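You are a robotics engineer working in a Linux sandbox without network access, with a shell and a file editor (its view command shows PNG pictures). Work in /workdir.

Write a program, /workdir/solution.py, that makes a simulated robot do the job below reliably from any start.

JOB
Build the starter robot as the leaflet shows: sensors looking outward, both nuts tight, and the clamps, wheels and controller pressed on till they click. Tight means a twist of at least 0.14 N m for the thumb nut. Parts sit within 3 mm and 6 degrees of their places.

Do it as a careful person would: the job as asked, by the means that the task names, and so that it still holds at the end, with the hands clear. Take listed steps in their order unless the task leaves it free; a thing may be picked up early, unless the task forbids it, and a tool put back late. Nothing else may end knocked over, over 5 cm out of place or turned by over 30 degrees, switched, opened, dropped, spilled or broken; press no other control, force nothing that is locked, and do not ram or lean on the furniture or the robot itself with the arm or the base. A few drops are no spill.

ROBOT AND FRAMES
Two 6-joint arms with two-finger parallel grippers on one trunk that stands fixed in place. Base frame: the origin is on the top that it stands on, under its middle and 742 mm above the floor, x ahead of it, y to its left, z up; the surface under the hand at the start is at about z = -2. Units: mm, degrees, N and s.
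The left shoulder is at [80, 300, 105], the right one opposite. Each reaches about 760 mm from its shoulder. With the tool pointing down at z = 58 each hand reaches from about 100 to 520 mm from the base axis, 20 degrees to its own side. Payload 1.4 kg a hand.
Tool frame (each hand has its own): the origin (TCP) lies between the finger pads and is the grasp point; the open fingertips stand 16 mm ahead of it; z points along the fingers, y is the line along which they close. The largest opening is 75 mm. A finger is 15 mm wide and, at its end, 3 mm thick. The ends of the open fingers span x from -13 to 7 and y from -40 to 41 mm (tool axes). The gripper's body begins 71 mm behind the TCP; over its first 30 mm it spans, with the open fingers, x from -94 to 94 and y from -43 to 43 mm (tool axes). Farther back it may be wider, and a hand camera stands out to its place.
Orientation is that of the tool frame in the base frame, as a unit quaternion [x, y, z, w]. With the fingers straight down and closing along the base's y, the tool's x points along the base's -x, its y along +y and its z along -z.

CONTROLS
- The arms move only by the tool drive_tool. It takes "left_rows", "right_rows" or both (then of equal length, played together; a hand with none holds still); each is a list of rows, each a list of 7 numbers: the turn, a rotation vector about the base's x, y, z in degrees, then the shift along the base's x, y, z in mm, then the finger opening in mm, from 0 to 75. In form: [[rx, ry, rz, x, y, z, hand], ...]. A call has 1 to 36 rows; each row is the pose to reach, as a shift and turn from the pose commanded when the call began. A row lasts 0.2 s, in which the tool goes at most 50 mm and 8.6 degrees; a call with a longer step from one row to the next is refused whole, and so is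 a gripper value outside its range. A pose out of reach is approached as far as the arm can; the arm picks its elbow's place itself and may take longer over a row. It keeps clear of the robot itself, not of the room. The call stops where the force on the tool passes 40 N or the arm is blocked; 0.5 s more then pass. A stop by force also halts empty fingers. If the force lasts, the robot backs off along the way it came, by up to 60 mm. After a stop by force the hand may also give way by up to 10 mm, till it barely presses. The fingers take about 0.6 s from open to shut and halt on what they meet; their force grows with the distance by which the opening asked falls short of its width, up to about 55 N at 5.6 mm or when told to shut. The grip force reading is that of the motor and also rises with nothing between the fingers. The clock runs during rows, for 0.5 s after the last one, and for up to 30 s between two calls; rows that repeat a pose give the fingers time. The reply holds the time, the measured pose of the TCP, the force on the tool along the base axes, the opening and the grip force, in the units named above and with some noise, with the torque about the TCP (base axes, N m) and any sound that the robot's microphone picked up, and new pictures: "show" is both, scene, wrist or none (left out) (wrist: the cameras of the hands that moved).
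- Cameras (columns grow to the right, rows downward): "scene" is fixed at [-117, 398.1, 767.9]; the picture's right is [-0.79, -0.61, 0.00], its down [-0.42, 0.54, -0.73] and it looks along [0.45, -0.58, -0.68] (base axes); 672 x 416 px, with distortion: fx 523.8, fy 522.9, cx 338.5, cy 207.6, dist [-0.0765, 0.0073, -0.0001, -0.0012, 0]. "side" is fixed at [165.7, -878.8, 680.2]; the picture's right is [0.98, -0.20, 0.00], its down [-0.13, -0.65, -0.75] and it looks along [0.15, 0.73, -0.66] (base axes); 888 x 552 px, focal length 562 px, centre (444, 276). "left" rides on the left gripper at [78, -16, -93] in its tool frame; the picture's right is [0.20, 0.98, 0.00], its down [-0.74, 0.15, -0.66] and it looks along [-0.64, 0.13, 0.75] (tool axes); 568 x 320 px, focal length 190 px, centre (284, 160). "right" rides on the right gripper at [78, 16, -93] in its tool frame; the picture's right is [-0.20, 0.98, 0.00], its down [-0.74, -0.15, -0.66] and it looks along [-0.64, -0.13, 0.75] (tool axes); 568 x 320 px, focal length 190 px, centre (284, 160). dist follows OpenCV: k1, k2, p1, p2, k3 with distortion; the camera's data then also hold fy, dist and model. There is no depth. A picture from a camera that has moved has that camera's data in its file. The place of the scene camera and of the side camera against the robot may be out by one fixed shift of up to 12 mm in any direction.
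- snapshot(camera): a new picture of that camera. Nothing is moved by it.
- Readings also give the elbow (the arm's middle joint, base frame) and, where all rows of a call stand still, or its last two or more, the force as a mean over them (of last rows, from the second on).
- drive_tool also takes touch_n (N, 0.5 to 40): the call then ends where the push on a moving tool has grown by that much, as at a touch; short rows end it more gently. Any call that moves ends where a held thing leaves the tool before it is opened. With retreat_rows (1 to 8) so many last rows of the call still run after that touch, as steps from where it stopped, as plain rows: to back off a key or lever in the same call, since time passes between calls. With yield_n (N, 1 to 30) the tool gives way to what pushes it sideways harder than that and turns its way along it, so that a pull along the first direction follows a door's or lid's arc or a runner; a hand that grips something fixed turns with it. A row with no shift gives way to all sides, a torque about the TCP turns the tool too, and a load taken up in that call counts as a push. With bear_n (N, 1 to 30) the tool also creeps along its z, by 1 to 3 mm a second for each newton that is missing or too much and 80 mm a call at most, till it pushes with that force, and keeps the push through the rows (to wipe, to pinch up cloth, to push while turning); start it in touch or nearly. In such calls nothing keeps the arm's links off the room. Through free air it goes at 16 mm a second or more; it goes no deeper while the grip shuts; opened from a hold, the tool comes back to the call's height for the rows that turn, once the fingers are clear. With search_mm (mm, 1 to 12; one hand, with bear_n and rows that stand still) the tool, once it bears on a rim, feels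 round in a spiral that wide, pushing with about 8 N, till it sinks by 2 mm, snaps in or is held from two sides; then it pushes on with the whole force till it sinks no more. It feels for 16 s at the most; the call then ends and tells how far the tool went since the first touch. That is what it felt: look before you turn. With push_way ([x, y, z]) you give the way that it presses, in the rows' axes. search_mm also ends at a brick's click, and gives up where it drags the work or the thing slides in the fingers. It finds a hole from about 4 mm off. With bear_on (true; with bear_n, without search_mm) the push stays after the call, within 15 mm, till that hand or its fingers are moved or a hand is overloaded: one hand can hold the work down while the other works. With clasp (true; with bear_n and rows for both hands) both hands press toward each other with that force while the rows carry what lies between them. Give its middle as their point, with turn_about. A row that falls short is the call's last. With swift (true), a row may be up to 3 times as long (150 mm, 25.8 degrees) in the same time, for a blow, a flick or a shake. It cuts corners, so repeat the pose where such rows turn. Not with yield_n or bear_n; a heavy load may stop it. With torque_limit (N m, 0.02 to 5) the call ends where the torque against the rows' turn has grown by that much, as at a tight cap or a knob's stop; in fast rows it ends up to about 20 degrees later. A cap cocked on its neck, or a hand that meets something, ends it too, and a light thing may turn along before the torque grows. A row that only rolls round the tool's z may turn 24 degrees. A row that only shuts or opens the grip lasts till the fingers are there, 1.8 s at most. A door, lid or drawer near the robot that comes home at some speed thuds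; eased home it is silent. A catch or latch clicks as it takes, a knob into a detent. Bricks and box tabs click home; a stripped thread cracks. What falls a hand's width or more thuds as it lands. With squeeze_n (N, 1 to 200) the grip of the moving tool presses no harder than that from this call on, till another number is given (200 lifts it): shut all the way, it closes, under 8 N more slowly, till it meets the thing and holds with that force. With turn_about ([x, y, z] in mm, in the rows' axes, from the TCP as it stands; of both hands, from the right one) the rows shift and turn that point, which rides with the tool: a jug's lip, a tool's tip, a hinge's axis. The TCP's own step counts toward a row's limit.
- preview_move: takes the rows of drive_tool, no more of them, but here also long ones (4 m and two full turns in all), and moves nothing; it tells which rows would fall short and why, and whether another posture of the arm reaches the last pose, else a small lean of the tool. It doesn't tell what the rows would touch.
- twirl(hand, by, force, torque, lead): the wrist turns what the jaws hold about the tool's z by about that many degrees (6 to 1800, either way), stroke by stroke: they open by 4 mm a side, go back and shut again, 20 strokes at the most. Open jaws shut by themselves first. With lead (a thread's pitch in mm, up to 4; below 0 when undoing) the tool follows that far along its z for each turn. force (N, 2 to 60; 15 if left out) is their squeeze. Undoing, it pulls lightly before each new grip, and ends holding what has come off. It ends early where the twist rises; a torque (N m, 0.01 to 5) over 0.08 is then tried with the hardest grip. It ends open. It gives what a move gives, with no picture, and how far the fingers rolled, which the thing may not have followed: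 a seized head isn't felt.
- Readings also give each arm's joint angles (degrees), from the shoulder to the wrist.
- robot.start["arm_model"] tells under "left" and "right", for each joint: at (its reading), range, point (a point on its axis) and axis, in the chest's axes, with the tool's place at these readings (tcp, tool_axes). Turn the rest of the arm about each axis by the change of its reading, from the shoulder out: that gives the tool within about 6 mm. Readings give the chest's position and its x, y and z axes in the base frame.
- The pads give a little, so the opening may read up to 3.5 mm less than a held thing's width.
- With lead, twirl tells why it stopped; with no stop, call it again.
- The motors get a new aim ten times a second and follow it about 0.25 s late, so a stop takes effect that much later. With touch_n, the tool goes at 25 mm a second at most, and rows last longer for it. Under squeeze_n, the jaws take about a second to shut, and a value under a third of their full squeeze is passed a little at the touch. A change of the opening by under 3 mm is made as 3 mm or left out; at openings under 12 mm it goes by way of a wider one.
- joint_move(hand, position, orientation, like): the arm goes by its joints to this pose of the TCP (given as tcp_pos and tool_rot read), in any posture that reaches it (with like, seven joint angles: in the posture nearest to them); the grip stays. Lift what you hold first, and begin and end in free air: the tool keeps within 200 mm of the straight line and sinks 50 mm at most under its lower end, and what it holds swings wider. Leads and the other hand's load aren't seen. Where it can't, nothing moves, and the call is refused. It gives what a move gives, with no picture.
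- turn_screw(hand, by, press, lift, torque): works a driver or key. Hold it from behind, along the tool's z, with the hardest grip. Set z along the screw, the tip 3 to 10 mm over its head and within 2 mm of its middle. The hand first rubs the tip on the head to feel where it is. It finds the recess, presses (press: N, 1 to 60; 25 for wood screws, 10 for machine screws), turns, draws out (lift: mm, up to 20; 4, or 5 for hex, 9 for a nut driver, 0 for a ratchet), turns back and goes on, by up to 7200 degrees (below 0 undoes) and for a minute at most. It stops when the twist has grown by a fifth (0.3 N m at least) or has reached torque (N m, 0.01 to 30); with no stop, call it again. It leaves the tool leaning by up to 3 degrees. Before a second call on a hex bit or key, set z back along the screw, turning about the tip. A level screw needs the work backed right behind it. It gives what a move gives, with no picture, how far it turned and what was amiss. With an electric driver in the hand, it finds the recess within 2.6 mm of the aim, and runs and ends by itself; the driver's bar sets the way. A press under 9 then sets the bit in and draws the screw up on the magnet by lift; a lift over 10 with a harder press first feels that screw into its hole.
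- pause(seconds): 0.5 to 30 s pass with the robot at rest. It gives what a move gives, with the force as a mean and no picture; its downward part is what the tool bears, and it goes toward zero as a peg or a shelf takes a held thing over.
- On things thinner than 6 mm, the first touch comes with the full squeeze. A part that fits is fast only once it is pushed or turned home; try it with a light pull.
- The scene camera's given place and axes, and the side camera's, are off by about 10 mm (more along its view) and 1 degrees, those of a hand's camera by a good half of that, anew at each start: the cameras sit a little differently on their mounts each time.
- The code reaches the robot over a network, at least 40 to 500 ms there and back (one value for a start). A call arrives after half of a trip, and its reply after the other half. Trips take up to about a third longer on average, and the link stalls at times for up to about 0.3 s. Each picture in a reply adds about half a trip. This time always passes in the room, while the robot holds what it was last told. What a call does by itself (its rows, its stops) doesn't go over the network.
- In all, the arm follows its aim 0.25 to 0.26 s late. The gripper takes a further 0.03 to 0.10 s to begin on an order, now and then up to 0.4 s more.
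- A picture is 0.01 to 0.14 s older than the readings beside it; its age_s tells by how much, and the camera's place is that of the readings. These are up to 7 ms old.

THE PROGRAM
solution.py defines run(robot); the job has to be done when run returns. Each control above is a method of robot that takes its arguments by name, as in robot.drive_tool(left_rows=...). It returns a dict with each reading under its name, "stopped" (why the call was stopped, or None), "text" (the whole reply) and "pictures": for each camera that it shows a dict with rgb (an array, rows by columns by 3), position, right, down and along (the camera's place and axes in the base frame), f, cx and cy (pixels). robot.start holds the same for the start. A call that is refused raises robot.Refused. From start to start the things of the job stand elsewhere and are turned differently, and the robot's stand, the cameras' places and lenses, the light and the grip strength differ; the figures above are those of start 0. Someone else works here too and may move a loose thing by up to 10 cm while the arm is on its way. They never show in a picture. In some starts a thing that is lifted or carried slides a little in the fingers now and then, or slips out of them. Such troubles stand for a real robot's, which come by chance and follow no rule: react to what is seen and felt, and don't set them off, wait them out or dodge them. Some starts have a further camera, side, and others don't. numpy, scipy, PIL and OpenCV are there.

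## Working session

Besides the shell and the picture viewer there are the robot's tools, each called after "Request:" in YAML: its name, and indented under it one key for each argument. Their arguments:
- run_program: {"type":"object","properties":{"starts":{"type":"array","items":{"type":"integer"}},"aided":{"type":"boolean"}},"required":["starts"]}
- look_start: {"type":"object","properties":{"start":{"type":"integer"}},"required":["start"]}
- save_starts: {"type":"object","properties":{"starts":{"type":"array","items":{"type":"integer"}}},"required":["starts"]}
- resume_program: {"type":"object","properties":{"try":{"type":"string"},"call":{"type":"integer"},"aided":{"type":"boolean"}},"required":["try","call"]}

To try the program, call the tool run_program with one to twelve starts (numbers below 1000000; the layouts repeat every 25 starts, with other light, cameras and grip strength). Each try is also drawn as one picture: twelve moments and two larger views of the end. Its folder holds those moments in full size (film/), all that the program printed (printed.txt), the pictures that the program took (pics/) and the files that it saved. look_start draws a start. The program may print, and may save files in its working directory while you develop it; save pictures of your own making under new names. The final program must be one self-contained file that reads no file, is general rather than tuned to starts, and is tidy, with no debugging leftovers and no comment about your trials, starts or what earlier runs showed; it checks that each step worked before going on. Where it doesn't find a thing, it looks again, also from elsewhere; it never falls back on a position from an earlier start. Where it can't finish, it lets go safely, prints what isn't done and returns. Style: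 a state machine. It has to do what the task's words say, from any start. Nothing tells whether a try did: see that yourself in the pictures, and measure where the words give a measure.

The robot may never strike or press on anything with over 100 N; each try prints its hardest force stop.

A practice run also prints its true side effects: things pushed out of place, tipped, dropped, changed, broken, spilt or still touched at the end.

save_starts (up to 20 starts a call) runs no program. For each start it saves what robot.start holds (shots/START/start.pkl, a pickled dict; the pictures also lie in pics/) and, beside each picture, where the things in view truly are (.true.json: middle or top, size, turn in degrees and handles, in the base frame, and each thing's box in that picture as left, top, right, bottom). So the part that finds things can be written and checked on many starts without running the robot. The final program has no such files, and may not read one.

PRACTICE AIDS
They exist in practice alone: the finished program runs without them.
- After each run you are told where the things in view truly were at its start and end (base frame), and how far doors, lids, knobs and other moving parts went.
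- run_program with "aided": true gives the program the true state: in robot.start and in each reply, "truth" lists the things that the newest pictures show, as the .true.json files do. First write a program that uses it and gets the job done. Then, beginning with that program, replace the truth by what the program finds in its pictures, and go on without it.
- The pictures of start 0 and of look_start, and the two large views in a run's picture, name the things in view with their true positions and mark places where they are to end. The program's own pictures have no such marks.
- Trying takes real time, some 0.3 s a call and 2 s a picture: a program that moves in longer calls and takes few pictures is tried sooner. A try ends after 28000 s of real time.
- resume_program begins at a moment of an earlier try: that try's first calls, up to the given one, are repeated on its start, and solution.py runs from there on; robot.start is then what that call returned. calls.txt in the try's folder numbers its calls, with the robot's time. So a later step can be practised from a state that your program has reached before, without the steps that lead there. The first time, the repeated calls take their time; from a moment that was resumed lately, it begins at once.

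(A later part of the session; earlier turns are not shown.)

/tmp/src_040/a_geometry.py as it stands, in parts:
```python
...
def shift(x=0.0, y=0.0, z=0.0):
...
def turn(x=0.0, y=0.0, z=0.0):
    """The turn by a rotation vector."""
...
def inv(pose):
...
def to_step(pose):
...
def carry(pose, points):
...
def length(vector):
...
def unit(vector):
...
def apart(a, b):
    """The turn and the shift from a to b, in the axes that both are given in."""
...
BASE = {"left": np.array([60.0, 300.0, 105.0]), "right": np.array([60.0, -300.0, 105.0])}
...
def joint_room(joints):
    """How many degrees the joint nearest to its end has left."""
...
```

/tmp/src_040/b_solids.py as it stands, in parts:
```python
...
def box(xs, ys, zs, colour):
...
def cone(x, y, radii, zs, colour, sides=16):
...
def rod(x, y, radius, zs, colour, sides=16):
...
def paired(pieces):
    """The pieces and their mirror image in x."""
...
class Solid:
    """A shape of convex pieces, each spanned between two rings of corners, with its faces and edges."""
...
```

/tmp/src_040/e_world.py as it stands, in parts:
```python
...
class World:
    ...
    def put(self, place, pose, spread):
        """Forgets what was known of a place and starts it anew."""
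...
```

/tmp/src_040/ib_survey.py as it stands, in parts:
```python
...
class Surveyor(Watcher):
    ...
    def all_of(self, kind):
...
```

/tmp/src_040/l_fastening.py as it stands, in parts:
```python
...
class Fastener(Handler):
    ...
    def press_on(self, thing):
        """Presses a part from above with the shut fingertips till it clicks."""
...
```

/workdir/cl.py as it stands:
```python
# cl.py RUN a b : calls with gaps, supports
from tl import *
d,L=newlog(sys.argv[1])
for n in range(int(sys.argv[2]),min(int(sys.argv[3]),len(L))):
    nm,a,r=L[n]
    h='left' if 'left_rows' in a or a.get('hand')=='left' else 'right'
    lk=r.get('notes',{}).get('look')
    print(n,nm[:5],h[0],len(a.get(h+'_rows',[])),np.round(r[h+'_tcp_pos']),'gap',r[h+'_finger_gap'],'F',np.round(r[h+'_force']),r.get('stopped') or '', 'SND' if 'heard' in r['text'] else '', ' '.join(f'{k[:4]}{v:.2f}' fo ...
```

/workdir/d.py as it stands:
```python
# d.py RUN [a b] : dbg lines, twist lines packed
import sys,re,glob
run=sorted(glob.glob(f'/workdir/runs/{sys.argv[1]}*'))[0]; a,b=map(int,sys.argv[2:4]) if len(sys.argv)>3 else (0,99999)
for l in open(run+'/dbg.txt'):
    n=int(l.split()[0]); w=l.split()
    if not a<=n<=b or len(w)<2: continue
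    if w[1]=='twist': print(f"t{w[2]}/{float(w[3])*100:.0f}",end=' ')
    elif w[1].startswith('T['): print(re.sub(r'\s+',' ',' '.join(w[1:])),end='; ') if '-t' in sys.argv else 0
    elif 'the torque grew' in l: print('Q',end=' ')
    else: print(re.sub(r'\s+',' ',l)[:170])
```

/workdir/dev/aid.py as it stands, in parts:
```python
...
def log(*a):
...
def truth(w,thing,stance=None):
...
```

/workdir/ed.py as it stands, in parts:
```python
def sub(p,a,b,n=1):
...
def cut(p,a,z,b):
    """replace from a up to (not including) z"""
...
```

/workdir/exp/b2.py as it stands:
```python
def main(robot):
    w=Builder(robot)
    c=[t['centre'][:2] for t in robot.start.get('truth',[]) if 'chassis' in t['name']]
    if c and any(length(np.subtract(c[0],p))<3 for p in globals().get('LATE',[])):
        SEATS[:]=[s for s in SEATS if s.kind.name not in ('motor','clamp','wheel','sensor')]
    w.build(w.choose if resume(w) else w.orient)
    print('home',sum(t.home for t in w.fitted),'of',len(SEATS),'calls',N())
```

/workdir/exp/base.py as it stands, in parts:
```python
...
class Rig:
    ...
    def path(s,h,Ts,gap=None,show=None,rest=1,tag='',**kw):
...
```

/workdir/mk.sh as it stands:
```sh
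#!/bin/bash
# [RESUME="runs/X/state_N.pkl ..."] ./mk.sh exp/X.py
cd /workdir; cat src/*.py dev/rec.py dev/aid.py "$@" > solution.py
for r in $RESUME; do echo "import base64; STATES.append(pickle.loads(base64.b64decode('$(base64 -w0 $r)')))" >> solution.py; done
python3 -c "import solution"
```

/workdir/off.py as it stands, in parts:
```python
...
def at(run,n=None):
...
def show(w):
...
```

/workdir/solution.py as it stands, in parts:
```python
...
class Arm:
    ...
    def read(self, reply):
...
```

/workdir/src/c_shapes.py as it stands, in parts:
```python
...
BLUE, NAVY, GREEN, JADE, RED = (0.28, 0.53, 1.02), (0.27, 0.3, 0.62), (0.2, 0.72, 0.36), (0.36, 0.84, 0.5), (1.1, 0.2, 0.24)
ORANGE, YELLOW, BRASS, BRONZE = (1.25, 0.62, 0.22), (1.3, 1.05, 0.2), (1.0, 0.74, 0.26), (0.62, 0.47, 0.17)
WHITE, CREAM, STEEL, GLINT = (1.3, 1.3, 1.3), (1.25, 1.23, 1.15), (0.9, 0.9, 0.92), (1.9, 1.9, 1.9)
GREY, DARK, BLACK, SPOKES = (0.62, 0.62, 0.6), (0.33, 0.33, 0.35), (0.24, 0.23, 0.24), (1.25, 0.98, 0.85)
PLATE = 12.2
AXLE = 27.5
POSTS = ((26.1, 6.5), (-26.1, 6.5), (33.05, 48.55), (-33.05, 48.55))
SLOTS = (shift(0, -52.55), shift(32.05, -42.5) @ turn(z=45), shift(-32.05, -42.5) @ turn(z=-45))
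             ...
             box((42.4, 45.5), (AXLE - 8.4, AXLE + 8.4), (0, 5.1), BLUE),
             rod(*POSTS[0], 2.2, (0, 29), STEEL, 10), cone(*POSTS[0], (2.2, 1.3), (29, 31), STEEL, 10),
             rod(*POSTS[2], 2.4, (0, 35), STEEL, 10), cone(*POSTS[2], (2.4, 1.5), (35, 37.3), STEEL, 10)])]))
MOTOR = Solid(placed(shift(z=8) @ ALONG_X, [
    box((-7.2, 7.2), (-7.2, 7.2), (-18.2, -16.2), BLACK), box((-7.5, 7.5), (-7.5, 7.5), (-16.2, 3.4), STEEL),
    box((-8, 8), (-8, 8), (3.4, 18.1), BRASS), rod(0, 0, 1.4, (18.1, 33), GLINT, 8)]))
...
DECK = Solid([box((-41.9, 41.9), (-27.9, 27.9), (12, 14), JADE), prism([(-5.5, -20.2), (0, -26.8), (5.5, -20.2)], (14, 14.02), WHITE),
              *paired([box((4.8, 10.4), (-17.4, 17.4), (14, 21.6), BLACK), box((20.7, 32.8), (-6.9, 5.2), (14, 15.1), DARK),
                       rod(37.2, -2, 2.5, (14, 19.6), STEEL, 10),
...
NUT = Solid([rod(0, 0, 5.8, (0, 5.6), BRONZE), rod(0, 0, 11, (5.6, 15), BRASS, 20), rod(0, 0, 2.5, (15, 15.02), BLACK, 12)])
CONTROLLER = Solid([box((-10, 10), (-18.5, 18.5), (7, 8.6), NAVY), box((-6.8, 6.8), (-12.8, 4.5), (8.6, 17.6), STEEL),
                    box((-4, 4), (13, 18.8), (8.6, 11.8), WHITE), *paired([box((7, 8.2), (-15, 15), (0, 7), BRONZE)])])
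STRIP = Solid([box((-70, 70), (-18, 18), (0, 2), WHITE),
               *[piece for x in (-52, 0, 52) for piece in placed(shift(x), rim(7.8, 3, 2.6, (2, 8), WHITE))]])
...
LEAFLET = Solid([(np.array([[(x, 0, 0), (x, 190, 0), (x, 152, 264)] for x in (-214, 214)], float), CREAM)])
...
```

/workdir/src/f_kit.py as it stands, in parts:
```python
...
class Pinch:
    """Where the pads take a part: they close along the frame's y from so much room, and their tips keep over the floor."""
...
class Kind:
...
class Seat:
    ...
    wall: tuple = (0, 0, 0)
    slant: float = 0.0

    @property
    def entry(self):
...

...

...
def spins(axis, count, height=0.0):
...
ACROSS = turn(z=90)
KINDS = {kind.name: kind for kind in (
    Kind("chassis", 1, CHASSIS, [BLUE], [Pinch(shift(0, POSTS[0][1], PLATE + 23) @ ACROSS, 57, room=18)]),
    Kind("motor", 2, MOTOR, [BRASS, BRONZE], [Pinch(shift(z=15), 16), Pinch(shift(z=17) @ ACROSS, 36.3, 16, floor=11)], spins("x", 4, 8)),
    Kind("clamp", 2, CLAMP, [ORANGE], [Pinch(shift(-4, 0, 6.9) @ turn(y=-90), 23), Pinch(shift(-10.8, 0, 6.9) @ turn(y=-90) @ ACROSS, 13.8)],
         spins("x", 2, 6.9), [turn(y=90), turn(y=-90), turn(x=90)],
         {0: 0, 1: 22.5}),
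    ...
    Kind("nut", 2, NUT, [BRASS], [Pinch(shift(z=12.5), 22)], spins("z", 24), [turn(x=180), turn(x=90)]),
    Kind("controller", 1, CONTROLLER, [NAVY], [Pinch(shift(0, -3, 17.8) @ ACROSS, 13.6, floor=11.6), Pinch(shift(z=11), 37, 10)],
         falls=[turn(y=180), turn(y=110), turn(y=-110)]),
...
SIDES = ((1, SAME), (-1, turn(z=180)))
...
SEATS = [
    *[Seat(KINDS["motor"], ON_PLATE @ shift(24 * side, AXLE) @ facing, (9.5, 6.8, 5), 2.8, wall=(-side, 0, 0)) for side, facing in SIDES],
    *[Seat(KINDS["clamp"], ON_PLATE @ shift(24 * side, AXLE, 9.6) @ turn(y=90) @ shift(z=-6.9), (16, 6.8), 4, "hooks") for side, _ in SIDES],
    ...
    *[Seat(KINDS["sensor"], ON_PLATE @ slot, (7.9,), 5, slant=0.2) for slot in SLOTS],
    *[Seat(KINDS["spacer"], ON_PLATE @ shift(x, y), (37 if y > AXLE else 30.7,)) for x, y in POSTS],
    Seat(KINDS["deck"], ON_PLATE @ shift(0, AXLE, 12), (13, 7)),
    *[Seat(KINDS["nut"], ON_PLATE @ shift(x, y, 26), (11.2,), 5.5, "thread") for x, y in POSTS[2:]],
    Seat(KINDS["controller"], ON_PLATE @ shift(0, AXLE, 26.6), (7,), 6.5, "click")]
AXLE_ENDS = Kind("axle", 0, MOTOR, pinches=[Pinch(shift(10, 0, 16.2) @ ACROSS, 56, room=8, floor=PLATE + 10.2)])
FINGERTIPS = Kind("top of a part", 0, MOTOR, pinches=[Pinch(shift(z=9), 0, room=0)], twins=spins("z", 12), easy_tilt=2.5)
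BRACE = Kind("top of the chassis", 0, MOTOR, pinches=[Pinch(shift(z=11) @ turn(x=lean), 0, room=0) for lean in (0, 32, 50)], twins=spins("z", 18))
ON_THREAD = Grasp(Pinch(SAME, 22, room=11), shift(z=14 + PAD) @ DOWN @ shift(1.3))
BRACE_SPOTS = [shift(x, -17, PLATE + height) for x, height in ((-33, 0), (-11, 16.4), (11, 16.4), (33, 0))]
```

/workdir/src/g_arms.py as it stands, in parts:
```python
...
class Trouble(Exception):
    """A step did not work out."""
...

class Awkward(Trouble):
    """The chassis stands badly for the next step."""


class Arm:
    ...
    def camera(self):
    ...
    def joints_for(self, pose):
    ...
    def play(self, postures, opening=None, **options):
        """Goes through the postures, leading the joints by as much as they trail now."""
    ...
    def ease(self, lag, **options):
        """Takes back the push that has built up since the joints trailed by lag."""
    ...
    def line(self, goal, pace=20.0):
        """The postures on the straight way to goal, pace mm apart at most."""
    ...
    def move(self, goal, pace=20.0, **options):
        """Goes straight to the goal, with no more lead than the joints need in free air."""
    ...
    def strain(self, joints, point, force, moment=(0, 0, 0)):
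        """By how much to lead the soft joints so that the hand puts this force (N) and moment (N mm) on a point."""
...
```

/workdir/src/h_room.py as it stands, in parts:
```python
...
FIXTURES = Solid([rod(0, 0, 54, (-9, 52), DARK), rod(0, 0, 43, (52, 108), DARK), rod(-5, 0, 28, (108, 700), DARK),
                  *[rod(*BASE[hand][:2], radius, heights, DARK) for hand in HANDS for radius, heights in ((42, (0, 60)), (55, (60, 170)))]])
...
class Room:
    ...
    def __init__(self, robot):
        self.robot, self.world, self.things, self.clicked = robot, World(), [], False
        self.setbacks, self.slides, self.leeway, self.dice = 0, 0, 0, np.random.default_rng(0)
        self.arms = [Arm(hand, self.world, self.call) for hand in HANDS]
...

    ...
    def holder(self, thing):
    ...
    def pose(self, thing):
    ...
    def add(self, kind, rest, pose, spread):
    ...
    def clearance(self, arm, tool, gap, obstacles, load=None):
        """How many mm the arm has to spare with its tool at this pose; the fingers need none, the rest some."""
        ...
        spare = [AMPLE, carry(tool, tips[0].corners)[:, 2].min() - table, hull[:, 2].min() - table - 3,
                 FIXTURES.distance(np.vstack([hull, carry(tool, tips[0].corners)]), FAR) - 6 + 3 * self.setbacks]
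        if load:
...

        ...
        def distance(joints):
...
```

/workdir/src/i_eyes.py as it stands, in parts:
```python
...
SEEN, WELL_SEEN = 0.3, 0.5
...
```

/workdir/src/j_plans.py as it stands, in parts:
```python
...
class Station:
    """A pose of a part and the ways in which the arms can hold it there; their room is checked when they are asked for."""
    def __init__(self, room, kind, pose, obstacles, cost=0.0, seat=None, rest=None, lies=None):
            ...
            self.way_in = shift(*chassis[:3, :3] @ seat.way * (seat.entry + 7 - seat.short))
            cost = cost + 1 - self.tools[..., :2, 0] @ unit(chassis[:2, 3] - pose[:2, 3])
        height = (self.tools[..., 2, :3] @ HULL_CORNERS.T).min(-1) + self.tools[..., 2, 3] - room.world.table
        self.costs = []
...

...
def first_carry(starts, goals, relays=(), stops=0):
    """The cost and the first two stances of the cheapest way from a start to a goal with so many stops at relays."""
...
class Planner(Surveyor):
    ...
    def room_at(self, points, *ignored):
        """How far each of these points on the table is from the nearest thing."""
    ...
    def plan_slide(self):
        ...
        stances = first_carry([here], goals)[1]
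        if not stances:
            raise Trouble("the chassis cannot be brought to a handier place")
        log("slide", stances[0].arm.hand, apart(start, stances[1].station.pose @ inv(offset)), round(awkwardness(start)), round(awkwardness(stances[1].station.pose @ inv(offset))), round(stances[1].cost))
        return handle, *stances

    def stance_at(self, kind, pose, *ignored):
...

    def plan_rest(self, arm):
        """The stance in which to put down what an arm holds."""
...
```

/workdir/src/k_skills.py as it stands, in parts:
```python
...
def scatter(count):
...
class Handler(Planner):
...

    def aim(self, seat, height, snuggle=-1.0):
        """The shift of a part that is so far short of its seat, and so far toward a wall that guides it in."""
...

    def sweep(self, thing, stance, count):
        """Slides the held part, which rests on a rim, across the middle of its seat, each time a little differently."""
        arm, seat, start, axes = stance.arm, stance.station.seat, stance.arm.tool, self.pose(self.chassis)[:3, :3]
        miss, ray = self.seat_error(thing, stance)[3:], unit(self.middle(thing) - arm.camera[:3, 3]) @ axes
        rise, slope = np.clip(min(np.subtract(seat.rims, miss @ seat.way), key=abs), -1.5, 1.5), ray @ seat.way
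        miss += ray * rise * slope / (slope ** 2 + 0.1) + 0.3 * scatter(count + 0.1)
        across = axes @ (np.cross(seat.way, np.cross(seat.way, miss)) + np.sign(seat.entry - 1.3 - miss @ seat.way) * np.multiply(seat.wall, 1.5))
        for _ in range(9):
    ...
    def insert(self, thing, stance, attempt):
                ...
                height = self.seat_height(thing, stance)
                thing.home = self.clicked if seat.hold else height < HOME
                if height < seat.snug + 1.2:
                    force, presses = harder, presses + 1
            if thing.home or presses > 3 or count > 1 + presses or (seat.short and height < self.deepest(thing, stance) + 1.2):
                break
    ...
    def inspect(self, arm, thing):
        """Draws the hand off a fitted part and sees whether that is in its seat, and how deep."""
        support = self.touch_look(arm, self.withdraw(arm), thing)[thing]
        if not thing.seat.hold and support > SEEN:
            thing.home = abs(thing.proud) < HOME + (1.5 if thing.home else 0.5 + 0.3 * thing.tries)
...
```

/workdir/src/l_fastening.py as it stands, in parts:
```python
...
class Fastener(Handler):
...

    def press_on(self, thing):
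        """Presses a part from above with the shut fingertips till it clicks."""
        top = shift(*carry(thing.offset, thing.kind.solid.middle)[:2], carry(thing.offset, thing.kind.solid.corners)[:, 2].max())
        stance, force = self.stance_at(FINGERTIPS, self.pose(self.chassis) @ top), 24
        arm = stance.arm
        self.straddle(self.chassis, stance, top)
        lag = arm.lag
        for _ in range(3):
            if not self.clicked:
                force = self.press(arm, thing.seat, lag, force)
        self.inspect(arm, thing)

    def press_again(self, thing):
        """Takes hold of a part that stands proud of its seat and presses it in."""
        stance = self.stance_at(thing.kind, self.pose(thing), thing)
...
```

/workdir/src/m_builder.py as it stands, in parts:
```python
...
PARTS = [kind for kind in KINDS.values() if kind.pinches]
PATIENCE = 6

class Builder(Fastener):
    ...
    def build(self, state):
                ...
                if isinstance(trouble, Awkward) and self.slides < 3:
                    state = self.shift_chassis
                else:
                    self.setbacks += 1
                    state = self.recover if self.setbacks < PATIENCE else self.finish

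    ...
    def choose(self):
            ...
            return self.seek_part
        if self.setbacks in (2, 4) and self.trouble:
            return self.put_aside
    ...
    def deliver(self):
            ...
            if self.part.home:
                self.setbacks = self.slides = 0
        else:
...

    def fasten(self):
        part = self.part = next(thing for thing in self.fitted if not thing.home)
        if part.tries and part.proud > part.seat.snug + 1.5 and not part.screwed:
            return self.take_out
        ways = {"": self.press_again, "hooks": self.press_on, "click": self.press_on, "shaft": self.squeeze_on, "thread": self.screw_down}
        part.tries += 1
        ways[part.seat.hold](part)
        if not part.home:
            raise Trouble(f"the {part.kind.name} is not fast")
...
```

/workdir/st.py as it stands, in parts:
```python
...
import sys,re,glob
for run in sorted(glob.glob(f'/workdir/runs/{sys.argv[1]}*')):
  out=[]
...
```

```bash
cd /workdir && rm -rf /tmp/src_042 && cp -r src /tmp/src_042 && cat > /tmp/e1.py <<'E'
import sys; sys.path.insert(0,'/workdir')
from ed import *
cut('c','CONTROLLER = Solid','STRIP = Solid','''CONTROLLER = Solid([box((-10.5, 10.5), (-19, 19), (8.3, 9.9), NAVY), box((-7, 7), (-13, 5.1), (9.9, 18.8), STEEL),
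                    box((-4, 4), (13.7, 19.5), (9.9, 12.9), WHITE),
                    *paired([box((7, 8.1), (-16.1, 14.2), (0, 5.9), BRONZE), box((6.4, 8.8), (-16.1, 14.3), (5.9, 8.3), BLACK)])])
''')
sub('c','box((4.8, 10.4), (-17.4, 17.4), (14, 21.6), BLACK), box((20.7, 32.8), (-6.9, 5.2), (14, 15.1), DARK)','box((4.8, 10.4), (-17.3, 17.5), (14, 21.6), BLACK), box((21.6, 32.1), (-6.8, 5.2), (14, 15.5), DARK)')
sub('c','AXLE = 27.5','AXLE = 27.6')
sub('c','POSTS = ((26.1, 6.5), (-26.1, 6.5), (33.05, 48.55), (-33.05, 48.55))','POSTS = ((26.1, 6.6), (-26.1, 6.6), (33.05, 48.7), (-33.05, 48.7))')
sub('c','rod(*POSTS[0], 2.2, (0, 29), STEEL, 10), cone(*POSTS[0], (2.2, 1.3)','rod(*POSTS[0], 2.4, (0, 29), STEEL, 10), cone(*POSTS[0], (2.4, 1.3)')
sub('f','Pinch(shift(0, -3, 17.8) @ ACROSS, 13.6, floor=11.6), Pinch(shift(z=11), 37, 10)','Pinch(shift(0, -2, 18.8) @ ACROSS, 14, floor=12.6), Pinch(shift(z=12), 38, 10)')
sub('f','shift(0, AXLE, 26.6), (7,), 6.5, "click")','shift(0, AXLE + 1.2, 27.8), (6,), 4.5, "click")')
sub('f','ON_THREAD = ','PAW = Kind("top of a loose part", 0, MOTOR, pinches=[Pinch(shift(z=10) @ turn(x=lean), 0, room=0) for lean in (0, 32, 48, 58)], twins=spins("z", 24))\nON_THREAD = ')
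sub('g','''class Awkward(Trouble):''','''class Unhandy(Trouble):
    """A part lies where no hand can take it."""

    def __init__(self, thing):
        super().__init__(f"no hand can take the {thing.kind.name}")
        self.thing = thing


class Awkward(Trouble):''')
sub('j','''    def plan_rest(self, arm):''','''    def plan_drag(self, thing):
        """The stance in which to set the fingertips on a part that no hand can take, and the step by which to draw it."""
        points, obstacles = carry(self.pose(thing), thing.kind.skeleton), self.obstacles(thing)
        tops = points[points[:, 2] > points[:, 2].max() - 1]
        station = Station(self, PAW, shift(*tops[length(tops - tops.mean(0)).argmin()]), obstacles)
        stances = first_carry([station], [station])[1]
        if not stances:
            raise Trouble(f"the {thing.kind.name} is out of reach")
        arm, tool, middle = stances[0].arm, station.pose @ stances[0].twin @ stances[0].grasp.tool, self.middle(thing)

        def cost(step):
            over = middle[None] + step + (0, 0, 100)
            tall = min(FIXTURES.distance(over, 150), LEAFLET.distance(carry(inv(self.pose(self.leaflet)), over), 150))
            rooms = self.room_at(np.vstack(np.linspace(points, points + step, 6)), thing).reshape(6, -1).min(1)
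            blocked = min(joint_room(arm.joints_for(shift(*step) @ tool)) - 3, self.clearance(arm, shift(*step) @ tool, 0, obstacles)) < 0
            return max(length(over[0] - BASE[arm.hand]), 500) - tall - min(rooms[-1], 25) + 3 * np.maximum(6 - rooms, 0).sum() + 500 * blocked

        return stances[0], min((carry(turn(z=angle), (reach, 0, 0)) for angle in range(0, 360, 15) for reach in (22, 42)), key=cost)

    def plan_rest(self, arm):''')
sub('j','''        if not stances:
            raise Trouble(f"no {kind.name} can be brought to its place")''','''        if not stances:
            thing = max(starts.values(), key=lambda thing: thing.belief)
            raise Trouble(f"the {kind.name} cannot be brought to its place") if self.holder(thing) else Unhandy(thing)''')
sub('k','''    def aim(self''','''    def drag(self, thing, stance, step):
        """Draws a part over the table with the shut fingertips on its top."""
        arm = stance.arm
        self.straddle(thing, stance, inv(self.pose(thing)) @ stance.station.pose)
        lag, start = arm.lag, arm.tool
        arm.move(shift(z=-7) @ start, 2.5)
        arm.ease(lag + arm.strain(arm.joints, self.middle(thing), (0, 0, -3.5)))
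        arm.play(arm.line(shift(*step) @ arm.tool, 4))
        self.world.put(thing.place, shift(*apart(start, arm.tool)[3:]) @ self.world.pose(thing.place), (4, 4, 12))
        self.upset.add(thing.kind)
        arm.ease(lag)
        log(" dragged", step, apart(start, arm.tool)[3:])
        self.watch(arm, arm.move(shift(z=25) @ arm.tool @ shift(z=-20), 8, show="wrist"), thing)

    def aim(self''')
sub('h','self.setbacks, self.slides, self.leeway, self.dice = 0, 0, 0,','self.setbacks, self.slides, self.drags, self.leeway, self.dice = 0, 0, 0, 0,')
sub('m','''                    state = self.shift_chassis
''','''                    state = self.shift_chassis
                elif isinstance(trouble, Unhandy) and self.drags < 5:
                    state = self.draw_near
''')
sub('m','self.setbacks = self.slides = 0','self.setbacks = self.slides = self.drags = 0',0)
sub('m','''    def fasten(self):''','''    def draw_near(self):
        self.drags += 1
        self.drag(self.trouble.thing, *self.plan_drag(self.trouble.thing))
        return self.choose

    def fasten(self):''')
E
cat ed.py; python3 /tmp/e1.py; grep -n "drags" src/*.py; python3 st.py "04[02]*" 2>&1 | tail -40
```

```text
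def sub(p,a,b,n=1):
    import glob
    p=p if '/' in p or p.endswith('.py') else glob.glob(f'/workdir/src/{p}_*.py')[0]
    s=open(p).read(); assert a in s,(p,a); open(p,'w').write(s.replace(a,b) if n==0 else s.replace(a,b,n))
def cut(p,a,z,b):
    """replace from a up to (not including) z"""
    import glob
    p=p if '/' in p or p.endswith('.py') else glob.glob(f'/workdir/src/{p}_*.py')[0]
    s=open(p).read(); i=s.index(a); j=s.index(z,i+1) if z else len(s); open(p,'w').write(s[:i]+b+s[j:])
src/h_room.py:57:        self.setbacks, self.slides, self.drags, self.leeway, self.dice = 0, 0, 0, 0, np.random.default_rng(0)
src/m_builder.py:23:                elif isinstance(trouble, Unhandy) and self.drags < 5:
src/m_builder.py:84:                self.setbacks = self.slides = self.drags = 0
src/m_builder.py:104:        self.drags += 1
src/m_builder.py:117:        self.setbacks = self.slides = self.drags = 0
040_start8 
 80 motor A (0.6,0.2,2.8) P-0.2 
 103 motor A (0.1,0.0,3.3) P0.2 
 146 clamp A (0.3,0.4,1.5) 
 199 clamp A (0.1,0.9,4.7) 
 228 wheel A (2.3,-0.8,0.1) 
 261 wheel A (-8.7,0.1,-0.5) w (-8.5,-0.7,-0.6) w (-8.4,2.0,-0.6) A (-9.0,-0.1,1.2) w (-8.6,-2.6,0.8) w (-8.4,-1.1,0.3) A (-8.9,-0.1,-0.7) w (-8.9,-0.
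 359 wheel A (-9.0,0.5,-0.5) w (-9.2,0.1,-0.3) w (-8.9,0.3,-0.3) A (-10.2,-0.5,-0.3) w (-9.4,-0.6,-0.3) w (-9.4,-0.6,-0.2) A (-9.1,0.7,0.7) w (-9.0,0.
 473 wheel A (-10.8,0.1,-0.7) w (-9.9,-0.0,-0.5) w (-9.6,-1.1,-0.7) A (-10.7,-1.5,-0.7) w (-10.7,-0.1,-0.5) w (-10.8,-0.0,-0.8) A (-10.8,-0.2,-0.8) w 
 553 wheel A (-10.5,-0.2,-0.6) w (-8.9,-0.8,-0.3) w (-8.0,-0.8,-0.3) A (-10.5,0.1,-0.3) w (-10.6,-0.0,0.7) w (-10.6,0.8,-0.4) A (-10.6,-1.7,0.4) w (-1
 669 wheel A (-10.3,-2.1,-0.1) w (1.1,-0.7,-0.4)
042_start1 
 45 spacer A (0.7,-0.3,-0.1) P0.1 
 75 spacer A (0.4,-0.2,26.2) w (-0.0,-0.4,-0.1) P0.6 
 112 spacer A (-0.2,0.2,-1.8) P-1.6 
 145 spacer A (0.8,0.2,26.3) w (0.9,0.5,26.3) w (0.9,0.5,26.4) A (0.5,-0.9,37.3) w (0.3,-0.7,37.3) w (0.9,0.2,26.2) A (-1.3,0.7,37.3) w (0.5,0.5,-1.7)
 232 deck A (-0.1,0.0,1.0) P1.4 
 256 controller A (0.4,-0.3,6.5) P6.6 w (0.2,-0.1,6.4) P6.4 w (0.3,-0.1,6.2) P1.9
042_start10 
 36 spacer A (0.2,0.4,-1.2) P-1.0 
 66 spacer A (-0.1,0.2,0.3) P0.3 
 93 spacer A (-0.6,0.1,36.6) w (-0.6,0.5,32.5) w (-0.2,0.7,28.5) A (-0.1,-0.4,26.3) w (-0.2,-0.0,0.2) P0.3 
 155 spacer A (-1.0,-0.5,38.2) w (-1.5,-1.3,40.0) w (-1.7,-1.3,39.3) A (-0.8,0.8,40.1) w (-0.6,-0.1,39.6) w (2.4,1.2,39.8) A (-1.0,0.3,40.1) w (-0.7,-
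 285 spacer A (0.3,0.4,0.3) P0.7 
 322 deck A (-0.2,-0.7,-0.0) P0.1 
 349 controller A (-0.0,0.5,7.8) P5.1 w P1.7
042_start16 
 32 spacer A (0.0,0.4,26.2) w (0.0,0.4,26.0) w (-0.2,-0.3,0.2) P0.5 
 66 spacer A (-0.7,0.3,-0.8) P-0.4 
 97 spacer A (0.8,0.4,25.0) w (0.9,0.4,14.5) w (0.7,0.5,-1.4) P-2.7 
 134 spacer A (0.2,-0.7,26.0) w (0.8,-0.1,-0.6) P-0.2 
 165 deck A (-0.2,0.1,-0.4) P0.1 
 192 controller A (0.2,1.9,6.1) P6.1 w (0.0,0.8,6.1) P5.9 w (1.0,2.3,5.8) P5.7 w (-0.4,0.6,5.7) P5.4
042_start3 
 32 spacer A (-0.0,0.3,-0.1) P0.2 
 63 spacer A (-0.1,-0.7,31.3) w (1.5,-0.5,0.8) P1.9 w (1.3,0.1,1.8) P1.9 A (0.2,-1.7,31.4) w (1.2,-0.0,1.6) P1.8 w (1.5,-0.4,1.6) P1.6 
 129 spacer A (0.0,-1.1,36.1) w (-0.1,0.7,-1.0) P-0.5 
 163 spacer A (-0.0,-0.1,25.3) w (0.2,0.1,-2.0) P-1.9 
 196 deck A (0.3,0.5,0.8) P1.0 
 219 controller A (0.3,-0.1,6.6) P6.5 w (-0.8,0.5,6.1) P6.0 w (0.6,0.5,5.9) P6.1 w (-0.3,-0.4,6.0) P6.0
```

```bash
cd /workdir && python3 d.py 042_start10 140 260 | cut -c1-130 | grep -v wiggled | head -48
```

```text
149 picked -0.7 [-0.1 0.9 0. -0.4 0.2 0.1] 
155 above [ 0. 0.1 -0.1 -0.5 -0.2 40. ] T[405, -32, 16]166/0 [-5 0 36]/1 
156 in [-0.1 0.1 0.1 -0.7 -0.5 38.2] [-0.4 -0.5 3.7] T[405, -32, 16]166/0 [-6 -1 36]/0 
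157 in [-0.1 0.2 0.1 -1. -0.5 38.2] [-0.9 0.4 4.1] T[405, -32, 16]166/1 [-6 -1 36]/0 
164 in [-0.1 1.1 0. -1.5 -1.3 40. ] [-1.5 -0.8 2.2] T[405, -32, 16]166/0 [-5 -1 36]/1 
172 in [-0.3 1.3 0.3 -1. -0.9 39.7] [-1.8 -1.1 3.7] T[406, -32, 16]166/1 [-5 -1 36]/1 
173 in [-0.2 1. 0.3 -1.7 -1.3 39.3] [-2.8 -1.7 2.8] T[406, -32, 16]166/2 [-6 -2 36]/0 
178 above [-0. -0. -0. -0.6 -0. 40.1] T[405, -32, 16]167/0 [-5 1 36]/1 
179 in [-0.5 0.2 -0.1 -0.8 0.7 38.4] [1.3 0.8 6.1] T[406, -32, 16]167/0 [-4 1 36]/1 
180 in [-0.6 0.7 -0.3 -0.8 0.8 40.1] [-0.3 -0.1 4.4] T[405, -32, 16]167/0 [-5 1 36]/1 
186 in [-0.5 2.4 0.2 -0.6 -0.1 39.6] [-0.6 0. 4. ] T[406, -32, 16]167/0 [-3 1 36]/1 
193 in [-0.5 -0.9 -0.3 2.4 1.2 39.8] [-2.1 0.3 4.6] T[406, -32, 16]167/0 [-1 2 36]/2 
200 above [ 0.2 0. -0. 0.4 0.1 40.1] T[406, -32, 16]167/0 [-3 1 36]/1 
201 in [-0.2 0.8 -0.1 -1. 0.3 40.1] [-0.5 -0.5 5.4] T[407, -32, 17]167/2 [-4 0 35]/1 
208 in [-0.4 1.6 -0.3 -0.7 -0.7 39.8] [-1.8 -0.4 4.6] T[407, -32, 17]167/2 [-4 -1 35]/1 
212 in [-0.7 1.2 -0.5 -1.1 -1.1 39.6] [-1.3 -0.8 4.6] T[407, -32, 17]167/2 [-5 -1 35]/1 
215 above [-0.2 0. -0.3 -1.1 -1.3 39.9] T[406, -32, 16]167/1 [-5 -2 36]/2 
216 in [-0.6 0.7 0.1 -2.3 -1.5 39.5] [-0.7 -0.6 6.4] T[407, -32, 17]167/3 [-7 -1 35]/1 
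225 in [-0.7 1.2 -0.7 -2.6 -0.6 39.2] [-0.8 -1.6 4.8] T[409, -32, 18]167/5 [-6 -1 34]/1 
230 in [-0.4 1. 0.8 -1.3 -0.8 39.4] [-1.8 -1.5 4.6] T[408, -32, 17]168/3 [-5 0 35]/2 
237 above [ 0.1 3.2 0.1 0.2 2.5 39.6] T[408, -32, 16]168/0 [-2 3 36]/2 
238 in [ 0.2 -2.5 0.1 0.3 2.8 39.8] [-2.2 -2.2 4.6] T[408, -32, 16]168/0 [-3 3 36]/5 
245 in [-0.1 3.8 0.4 -0.5 2.6 39.2] [1. 0.3 6.1] T[408, -32, 16]168/2 [-4 3 36]/2 
252 in [ 0.1 -2.6 -0.3 1.2 2.1 40. ] [-1. -0.3 6.3] T[408, -32, 16]168/0 [-2 2 36]/5 
259 above [ 0.1 0. 0. 0.2 -0.7 39.9] T[408, -32, 16]168/0 [-4 -1 36]/2 
259 TROUBLE Trouble('the spacer does not go in') [('deliver', 2354), ('fit', 2124)] 
```

```bash
cd /workdir && python3 v.py 042_start10 149 154 155 155n -s 2.5 -c 2 -b 174,20,394,200 && python3 cl.py 042_start10 143 158 | cut -c1-130
```

```text
143 drive r 3 [ 636. -310.   30.] gap 26.3 F [-2.  0. -0.]   
144 drive r 1 [ 637. -311.   33.] gap 26.3 F [-6.  0. -0.]   
145 drive r 1 [ 638. -311.   34.] gap 26.3 F [4. 0. 0.]   
146 drive r 1 [ 638. -311.   30.] gap 17.3 F [1. 0. 0.]   nut0.42 spac0.51
147 drive r 1 [ 638. -310.   32.] gap 11.3 F [1. 1. 0.]   
148 drive r 3 [ 636. -309.   47.] gap 11.3 F [-2. -0. -0.]   
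149 drive r 3 [ 620. -310.   73.] gap 11.3 F [ 0. -0. -0.]   nut0.45 spac0.50
150 drive r 13 [418. -81.  99.] gap 11.3 F [1. 1. 1.]   moto0.67 chas0.53 sens0.72 spac0.39 whee0.69
151 drive r 4 [422. -78.  88.] gap 11.3 F [ 0.  0. -0.]   moto0.64 chas0.51 sens0.63 sens0.69 spac0.41
152 drive r 3 [420. -79.  79.] gap 11.3 F [-0.  0.  0.]   moto0.64 chas0.53 sens0.59 sens0.71 spac0.42
153 drive r 2 [420. -79.  76.] gap 11.3 F [-0.  0.  2.]   moto0.60 chas0.53 sens0.61 sens0.71 spac0.52
154 drive r 2 [422. -78.  77.] gap 11.3 F [2. 2. 3.]   moto0.63 chas0.53 sens0.59 sens0.75 spac0.34
155 drive r 2 [422. -79.  77.] gap 11.3 F [1. 0. 3.]   moto0.62 chas0.53 sens0.65 sens0.71 spac0.36
156 drive r 5 [422. -79.  76.] gap 11.3 F [-0. -0.  4.]   moto0.64 chas0.53 sens0.53 sens0.70 spac0.29
157 drive r 4 [423. -79.  76.] gap 11.3 F [-1.  0.  4.]   moto0.62 chas0.55 sens0.62 sens0.71 spac0.29
```

View /tmp/m.png

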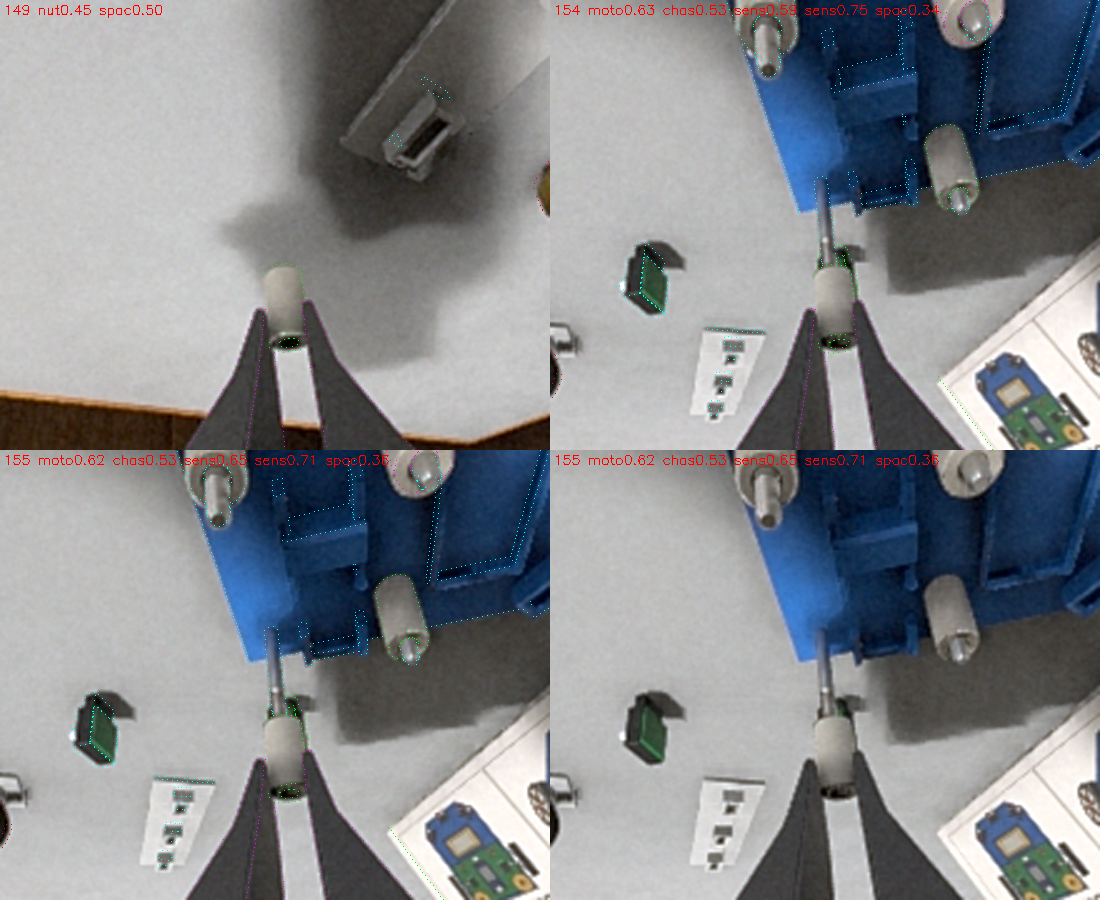

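```bash
cd /workdir && (python3 st.py "039*"; python3 st.py "040*") 2>&1 | grep -E "motor|sensor|battery|nut|deck" | cut -c1-170 | sort -k2,2 -s | awk '{ $1=""; print }' | cut -c1-150
```

```text
 battery A (0.1,0.4,0.9) P1.2
 battery A (0.6,0.3,1.6) P1.7 w (1.7,-0.4,1.6) P2.0 w (1.2,0.1,1.6) P1.6
 battery A (1.0,-0.6,0.4) P0.8
 battery A (-0.1,-0.5,0.0) P-0.2
 battery A (0.1,0.5,0.5) P-0.5
 battery A (0.8,0.4,-1.6) P-1.4
 battery A (0.9,1.3,3.2) w (1.0,0.9,2.9) w (0.7,1.1,2.5) A (0.9,1.1,2.8) w (1.2,0.6,2.8) w (1.2,0.8,2.8) A (-3.0,2.2,5.1) w (1.5,1.2,3.0) w (1.6,0.
 battery A (-4.6,1.8,4.3) w (1.4,1.0,2.7) w (1.7,0.9,2.7) A (-3.5,1.9,4.5) w (1.7,1.0,2.5) P2.5 w (1.6,0.9,2.4) P2.5 A (-1.3,0.9,4.4) w (1.7,1.0,2
 battery A (-1.4,0.3,2.8) w (-1.8,0.7,2.8) w (-1.6,0.8,2.9) A (-0.0,0.1,2.9) w (-0.9,-1.0,3.1) w (0.0,1.1,3.0) A (-0.3,-1.0,2.7) w (-0.3,-0.9,2.7)
 battery A (-0.6,-0.5,2.9) w (0.5,-0.1,3.3) w (0.4,-0.0,3.2) A (-1.5,0.4,3.4) w (-0.7,0.8,3.3) w (0.4,0.4,3.3) A (-0.0,0.3,3.1) w (-0.7,-0.0,3.4)
 battery A (-0.2,0.9,3.5) w (-0.1,0.8,3.0) w (-0.4,0.4,3.2) A (-1.4,0.1,3.7) w (0.1,0.7,2.5) w (0.4,0.6,2.6) A (-1.1,0.6,3.7) w (-0.0,0.8,2.3) P2.
 battery A (-1.2,0.8,2.6) w (-1.4,0.6,2.3) P2.6 w (-0.9,0.8,2.2) P2.6 A (-1.9,0.8,3.3) w (-3.0,0.7,3.2) w (-0.1,0.7,2.5) P2.8 A (0.3,0.1,2.6) w (0
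 battery A (-0.6,0.1,2.7) w (-0.8,0.0,2.9) w (-0.6,0.1,2.9) A (1.1,-0.4,2.7) w (0.7,-0.6,3.1) w (0.1,-1.6,2.3) P2.8 A (-0.7,-0.7,2.9) w (-0.3,-1.0,
 battery A (-0.2,0.4,2.5) w (-0.2,0.4,2.5) P2.9 w (0.3,0.2,2.5) A (-0.6,0.1,2.9) w (-0.8,0.1,2.7) w (-1.1,-0.1,2.7) A (1.2,-0.1,2.7) w (1.1,-0.2,2
 battery A (0.5,0.3,-1.1) P-1.3
 battery A (-0.6,0.5,-1.1) P-1.4
 deck A (0.3,-0.9,-0.2) P0.0
 deck A (-0.3,-0.2,0.3) P0.8
 deck A (0.4,1.2,13.8) w (-0.2,-1.7,11.2) w (0.2,-0.4,0.7) P1.4
 deck A (-0.2,0.8,-0.4) P1.1
 deck A (0.1,-0.5,0.3) P0.3
 deck A (-0.5,1.3,13.5) w (-0.5,0.1,2.7) w (-0.5,-1.6,1.0) P1.0
 motor A (0.4,0.4,2.7) P-0.6
 motor A (0.6,0.4,-0.5) P-1.6
 motor A (0.5,-0.2,3.6) P0.2
 motor A (-0.2,2.1,8.0) w (-0.3,-0.0,4.3) P0.2
 motor A (0.3,0.2,3.4) P-0.5
 motor A (2.1,0.7,5.0) P1.3
 motor A (-0.4,0.7,3.9) P0.4
 motor A (-0.4,-0.3,2.1) P-0.7
 motor A (-0.9,-1.3,5.0) P6.2 w (-0.7,-1.0,5.1) P4.3 w (-0.2,-0.6,4.9) P4.6 w (0.3,-0.5,3.2) P4.4
 motor A (1.4,-0.3,6.7) w (1.8,-1.3,7.6) w (0.9,-0.5,3.8) P3.4 w (1.0,-0.7,3.3) P2.2 w (1.5,-0.3,3.6) P2.0 w (0.7,-0.6,3.4) P1.5
 motor A (-1.8,0.3,7.8) w (-0.2,-1.1,3.6) P2.8 w (-0.4,-1.0,2.7) P3.2 w (-0.0,-1.1,2.7) P2.6 w (0.1,-1.2,2.7) P2.8
 motor A (1.1,-0.2,3.0) P3.3 w (1.2,0.1,3.0) P3.5 w (1.4,-0.2,3.3) P3.2 w (1.2,-0.1,3.0) P3.4
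 motor A (0.7,-0.1,2.5) P-0.9
 motor A (1.0,-0.2,1.8) P-1.5
 motor A (0.8,0.3,0.1) P-0.8
 motor A (-0.4,0.2,1.6) P-0.4
 motor A (-0.1,1.0,5.3) w (-0.5,0.2,3.0) P-0.3
 motor A (-0.6,0.2,-0.1) P-0.0
 motor A (-0.9,0.0,6.4) w (-0.8,0.1,4.5) P-0.6
 motor A (-1.0,-0.1,1.5) P-1.3
 motor A (1.4,0.1,1.1) P-1.4
 motor A (1.2,-0.7,4.5) P3.7 w (1.1,-0.3,3.6) P3.2 w (1.1,-0.7,3.1) P3.0 w (1.5,-0.5,3.0) P2.7
 motor A (-0.7,-1.0,3.3) P3.4 w (-0.5,-0.7,3.5) P3.4 w (-0.4,-0.7,3.4) P3.6 w (-0.4,-0.7,3.6) P3.3
 motor A (0.6,0.2,2.8) P-0.2
 motor A (0.1,0.0,3.3) P0.2
 nut A (0.6,0.4,4.4)
 nut A (0.6,0.7,4.6)
 nut A (0.2,0.5,5.0)
 nut A (-0.1,-0.2,5.4)
 nut A (0.3,1.0,4.0)
 nut A (0.4,-1.7,12.3) w (0.9,0.1,6.1)
 nut A (-0.6,-0.5,10.5) w (-0.5,0.5,4.6)
 nut A (-0.8,-0.5,10.4) w (-0.4,1.1,4.7)
 nut A (0.2,-0.3,5.5)
 nut A (-0.4,0.5,4.9)
 nut A (-0.9,0.3,11.8) w (0.4,-0.1,5.3)
 nut A (0.3,0.5,5.2)
 sensor A (-0.3,0.1,5.8) P4.1 w P3.4 w P-0.7
 sensor A (-0.1,0.2,5.5) P4.0 w P0.6
 sensor A (-0.1,-0.1,6.0) P4.1 w P0.1
 sensor A (0.2,-0.4,6.0) P4.4 w (0.0,-0.7,4.1) P0.1
 sensor A (-0.6,0.3,5.4) P1.3
 sensor A (-0.1,-0.8,5.9) P-0.6
 sensor A (-0.2,-0.3,6.3) P0.2
```

```bash
cd /workdir && cat > /tmp/e2.py <<'E'
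import sys; sys.path.insert(0,'/workdir')
from ed import *
sub('f','''    slant: float = 0.0
''','''    slant: float = 0.0
    presses: int = 4
''')
sub('f','2.8, wall=(-side, 0, 0)) for side, facing in SIDES]','2.8, wall=(-side, 0, 0), presses=2)\n      for side, facing in SIDES]')
sub('f','(37 if y > AXLE else 30.7,)','(37, 26) if y > AXLE else (30.7,)')
sub('k','presses > 3 or','presses == seat.presses or')
cut('k','''        miss, ray = self.seat_error(thing, stance)[3:], unit(''','''        across = axes @''','''        miss = self.felt_miss(thing, stance) + 0.3 * scatter(count + 0.1)
''')
sub('k','''    def sweep(self''','''    def felt_miss(self, thing, stance):
        """The shift from its seat of a held part that rests on a rim, whose height tells how far it is from the camera."""
        arm, seat, axes = stance.arm, stance.station.seat, self.pose(self.chassis)[:3, :3]
        ray = unit(self.middle(thing) - arm.camera[:3, 3]) @ axes
        ray *= ray @ seat.way / ((ray @ seat.way) ** 2 + 0.1)
        rise = np.clip(min(np.subtract((*seat.rims, seat.snug), self.seat_height(thing, stance)), key=abs), -4, 4)
        slight = np.clip(rise, -1.3, 1.3)
        if abs(rise) < 4:
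            step = shift(*(rise - slight) * axes @ ray @ arm.tool[:3, :3])
            arm.first_hold, thing.offset = step @ arm.first_hold, step @ thing.offset
        return self.seat_error(thing, stance)[3:] + slight * ray * (abs(rise) < 4)

    def sweep(self''')
sub('k','''            thing.home = self.clicked
''','''            thing.home = self.clicked or (thing.tries > 2 and support > SEEN and abs(thing.proud) < 1)
''')
sub('j','''            cost = cost + 1 - self.tools[..., :2, 0] @ unit(chassis[:2, 3] - pose[:2, 3])
''','''            flat_view = np.maximum(0.72 - self.tools[..., 2, :3] @ (0.6, 0, -0.8), 0) * seat.way[2]
            cost = cost + 1 - self.tools[..., :2, 0] @ unit(chassis[:2, 3] - pose[:2, 3]) + (flat_view / 0.05) ** 2
''')
cut('l','''    def press_on''','''    def press_again''','''    def press_on(self, thing):
        """Presses a part from above with the shut fingertips till it clicks, or once if it has no catch."""
        top = shift(*carry(thing.offset, thing.kind.solid.middle)[:2], carry(thing.offset, thing.kind.solid.corners)[:, 2].max())
        stance, force = self.stance_at(FINGERTIPS, self.pose(self.chassis) @ top), 24
        arm = stance.arm
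        self.straddle(self.chassis, stance, top)
        lag = arm.lag
        for _ in range(3 if thing.seat.hold else 1):
            if not self.clicked:
                force = self.press(arm, thing.seat, lag, force)
                log("  pressed", round(force), to_step(inv(self.pose(self.chassis) @ top) @ arm.tool @ shift(z=16))[3:] + (0, 0, thing.proud), truth(self, thing))
        self.inspect(arm, thing)

''')
sub('m','if part.tries and part.proud > part.seat.snug + 1.5 and not part.screwed:','if part.tries > (0 if part.proud > part.seat.snug + 1.5 else 2) and not part.screwed:')
sub('m','''        ways = {"": self.press_again, "hooks": self.press_on, "click": self.press_on, "shaft": self.squeeze_on, "thread": self.screw_down}
        part.tries += 1
        ways[part.seat.hold](part)
''','''        ways = {"motor": self.press_on, "clamp": self.press_on, "wheel": self.squeeze_on, "nut": self.screw_down, "controller": self.press_on}
        ways.get(part.kind.name, self.press_again)(part)
''')
sub('m','PATIENCE = 6','PATIENCE = 8')
sub('m','in (2, 4) and','in (2, 4, 6) and')
sub('h','- 6 + 3 * self.setbacks]','- 6 + self.setbacks]')
E
python3 /tmp/e2.py; grep -n "tries" src/*.py
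```

```text
src/f_kit.py:107:    tries: int = 0
src/k_skills.py:73:        """Frees fingers that have opened against something: tries smaller openings till the chassis stays behind as they rise."""
src/k_skills.py:265:        thing.tries = 0
src/k_skills.py:273:            thing.home = abs(thing.proud) < HOME + (1.5 if thing.home else 0.5 + 0.3 * thing.tries)
src/k_skills.py:275:            thing.home = self.clicked or (thing.tries > 2 and support > SEEN and abs(thing.proud) < 1)
src/k_skills.py:279:        elif support < SEEN / 2 and thing.tries > 1:
src/m_builder.py:110:        if part.tries > (0 if part.proud > part.seat.snug + 1.5 else 2) and not part.screwed:
```

```bash
cd /workdir && cat > /tmp/e3.py <<'E'
import sys; sys.path.insert(0,'/workdir')
from ed import *
sub('k','''        support = self.touch_look(arm, self.withdraw(arm), thing)[thing]
''','''        support, thing.tries = self.touch_look(arm, self.withdraw(arm), thing)[thing], thing.tries + 1
''')
sub('k','0.5 + 0.3 * thing.tries)','0.2 + 0.3 * thing.tries)')
sub('k','(thing.tries > 2 and support','(thing.tries > 3 and support')
sub('k','and thing.tries > 1:','and thing.tries > 2:')
sub('m','(0 if part.proud > part.seat.snug + 1.5 else 2) and not part.screwed:','(1 if part.proud > part.seat.snug + 1.5 else 3):')
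E
python3 /tmp/e3.py; cat > t_tmp.py <<'E'
from off import *
for run in sys.argv[1:]:
    w,L=at(run); show(w)
    th=w.all_of(KINDS['controller'])[0]
    for i in range(3):
        t=time.time(); s=Station(w,th.kind,w.pose(th),w.obstacles(th)); c=first_carry([s],[s])[0]; print('pick cost',c,round(time.time()-t,1))
        if c<60: break
        t=time.time(); st,step=w.plan_drag(th); T=st.station.pose@st.twin@st.grasp.tool
        print(run,st.arm.hand,round(st.cost,1),T[:3,2],T[:3,3],step,st.arm.joints_for(T),round(time.time()-t,1))
        w.world.put(th.place,shift(*step)@w.world.pose(th.place),1)
E
python3 t_tmp.py 040_start12 040_start22
```

```text
leaflet [532, 148] -82; strip [310, -175] 97; controller [141, 323] 10; wheel stand [209, 283] 86; wheel stand [191, -92] -63; deck stand [300, 371] -78; chassis [355, 33] 164
pick cost inf 0.0
040_start12 left 4.6 [-0.4  0.4 -0.8] [152.1 317.1  29.4] [36.4 21.   0. ] [ -4.6  -3.9 139.4  69.2 -19.3 -55.8] 0.8
pick cost 1.8504539430009217 0.0
leaflet [625, 28] -82; strip [402, -289] 96; motor [302, -100] -105; sensor [429, -104] -144; wheel [267, -224] -82; sensor [481, -180] -35; motor [200, -49] 121; sensor [165, -217] -52; clamp [298, 107] 149; clamp [305, 179] -101; chassis [210, 178] -0; controller [542, 284] -94; wheel [157, 126] 88; deck stand [401, 228] -101
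pick cost inf 0.0
040_start22 left 2.6 [ 0.5 -0.1 -0.8] [532.  293.2  32.7] [-10.9  40.6   0. ] [ -4.3  22.1 108.9  14.5   5.1  98.1] 0.6
pick cost 0.6328125000000006 0.0
```

```bash
cd /workdir && ./mk.sh exp/b2.py && python3 -c "import ast;ast.parse(open('solution.py').read())"
```

```text
(no output)
```

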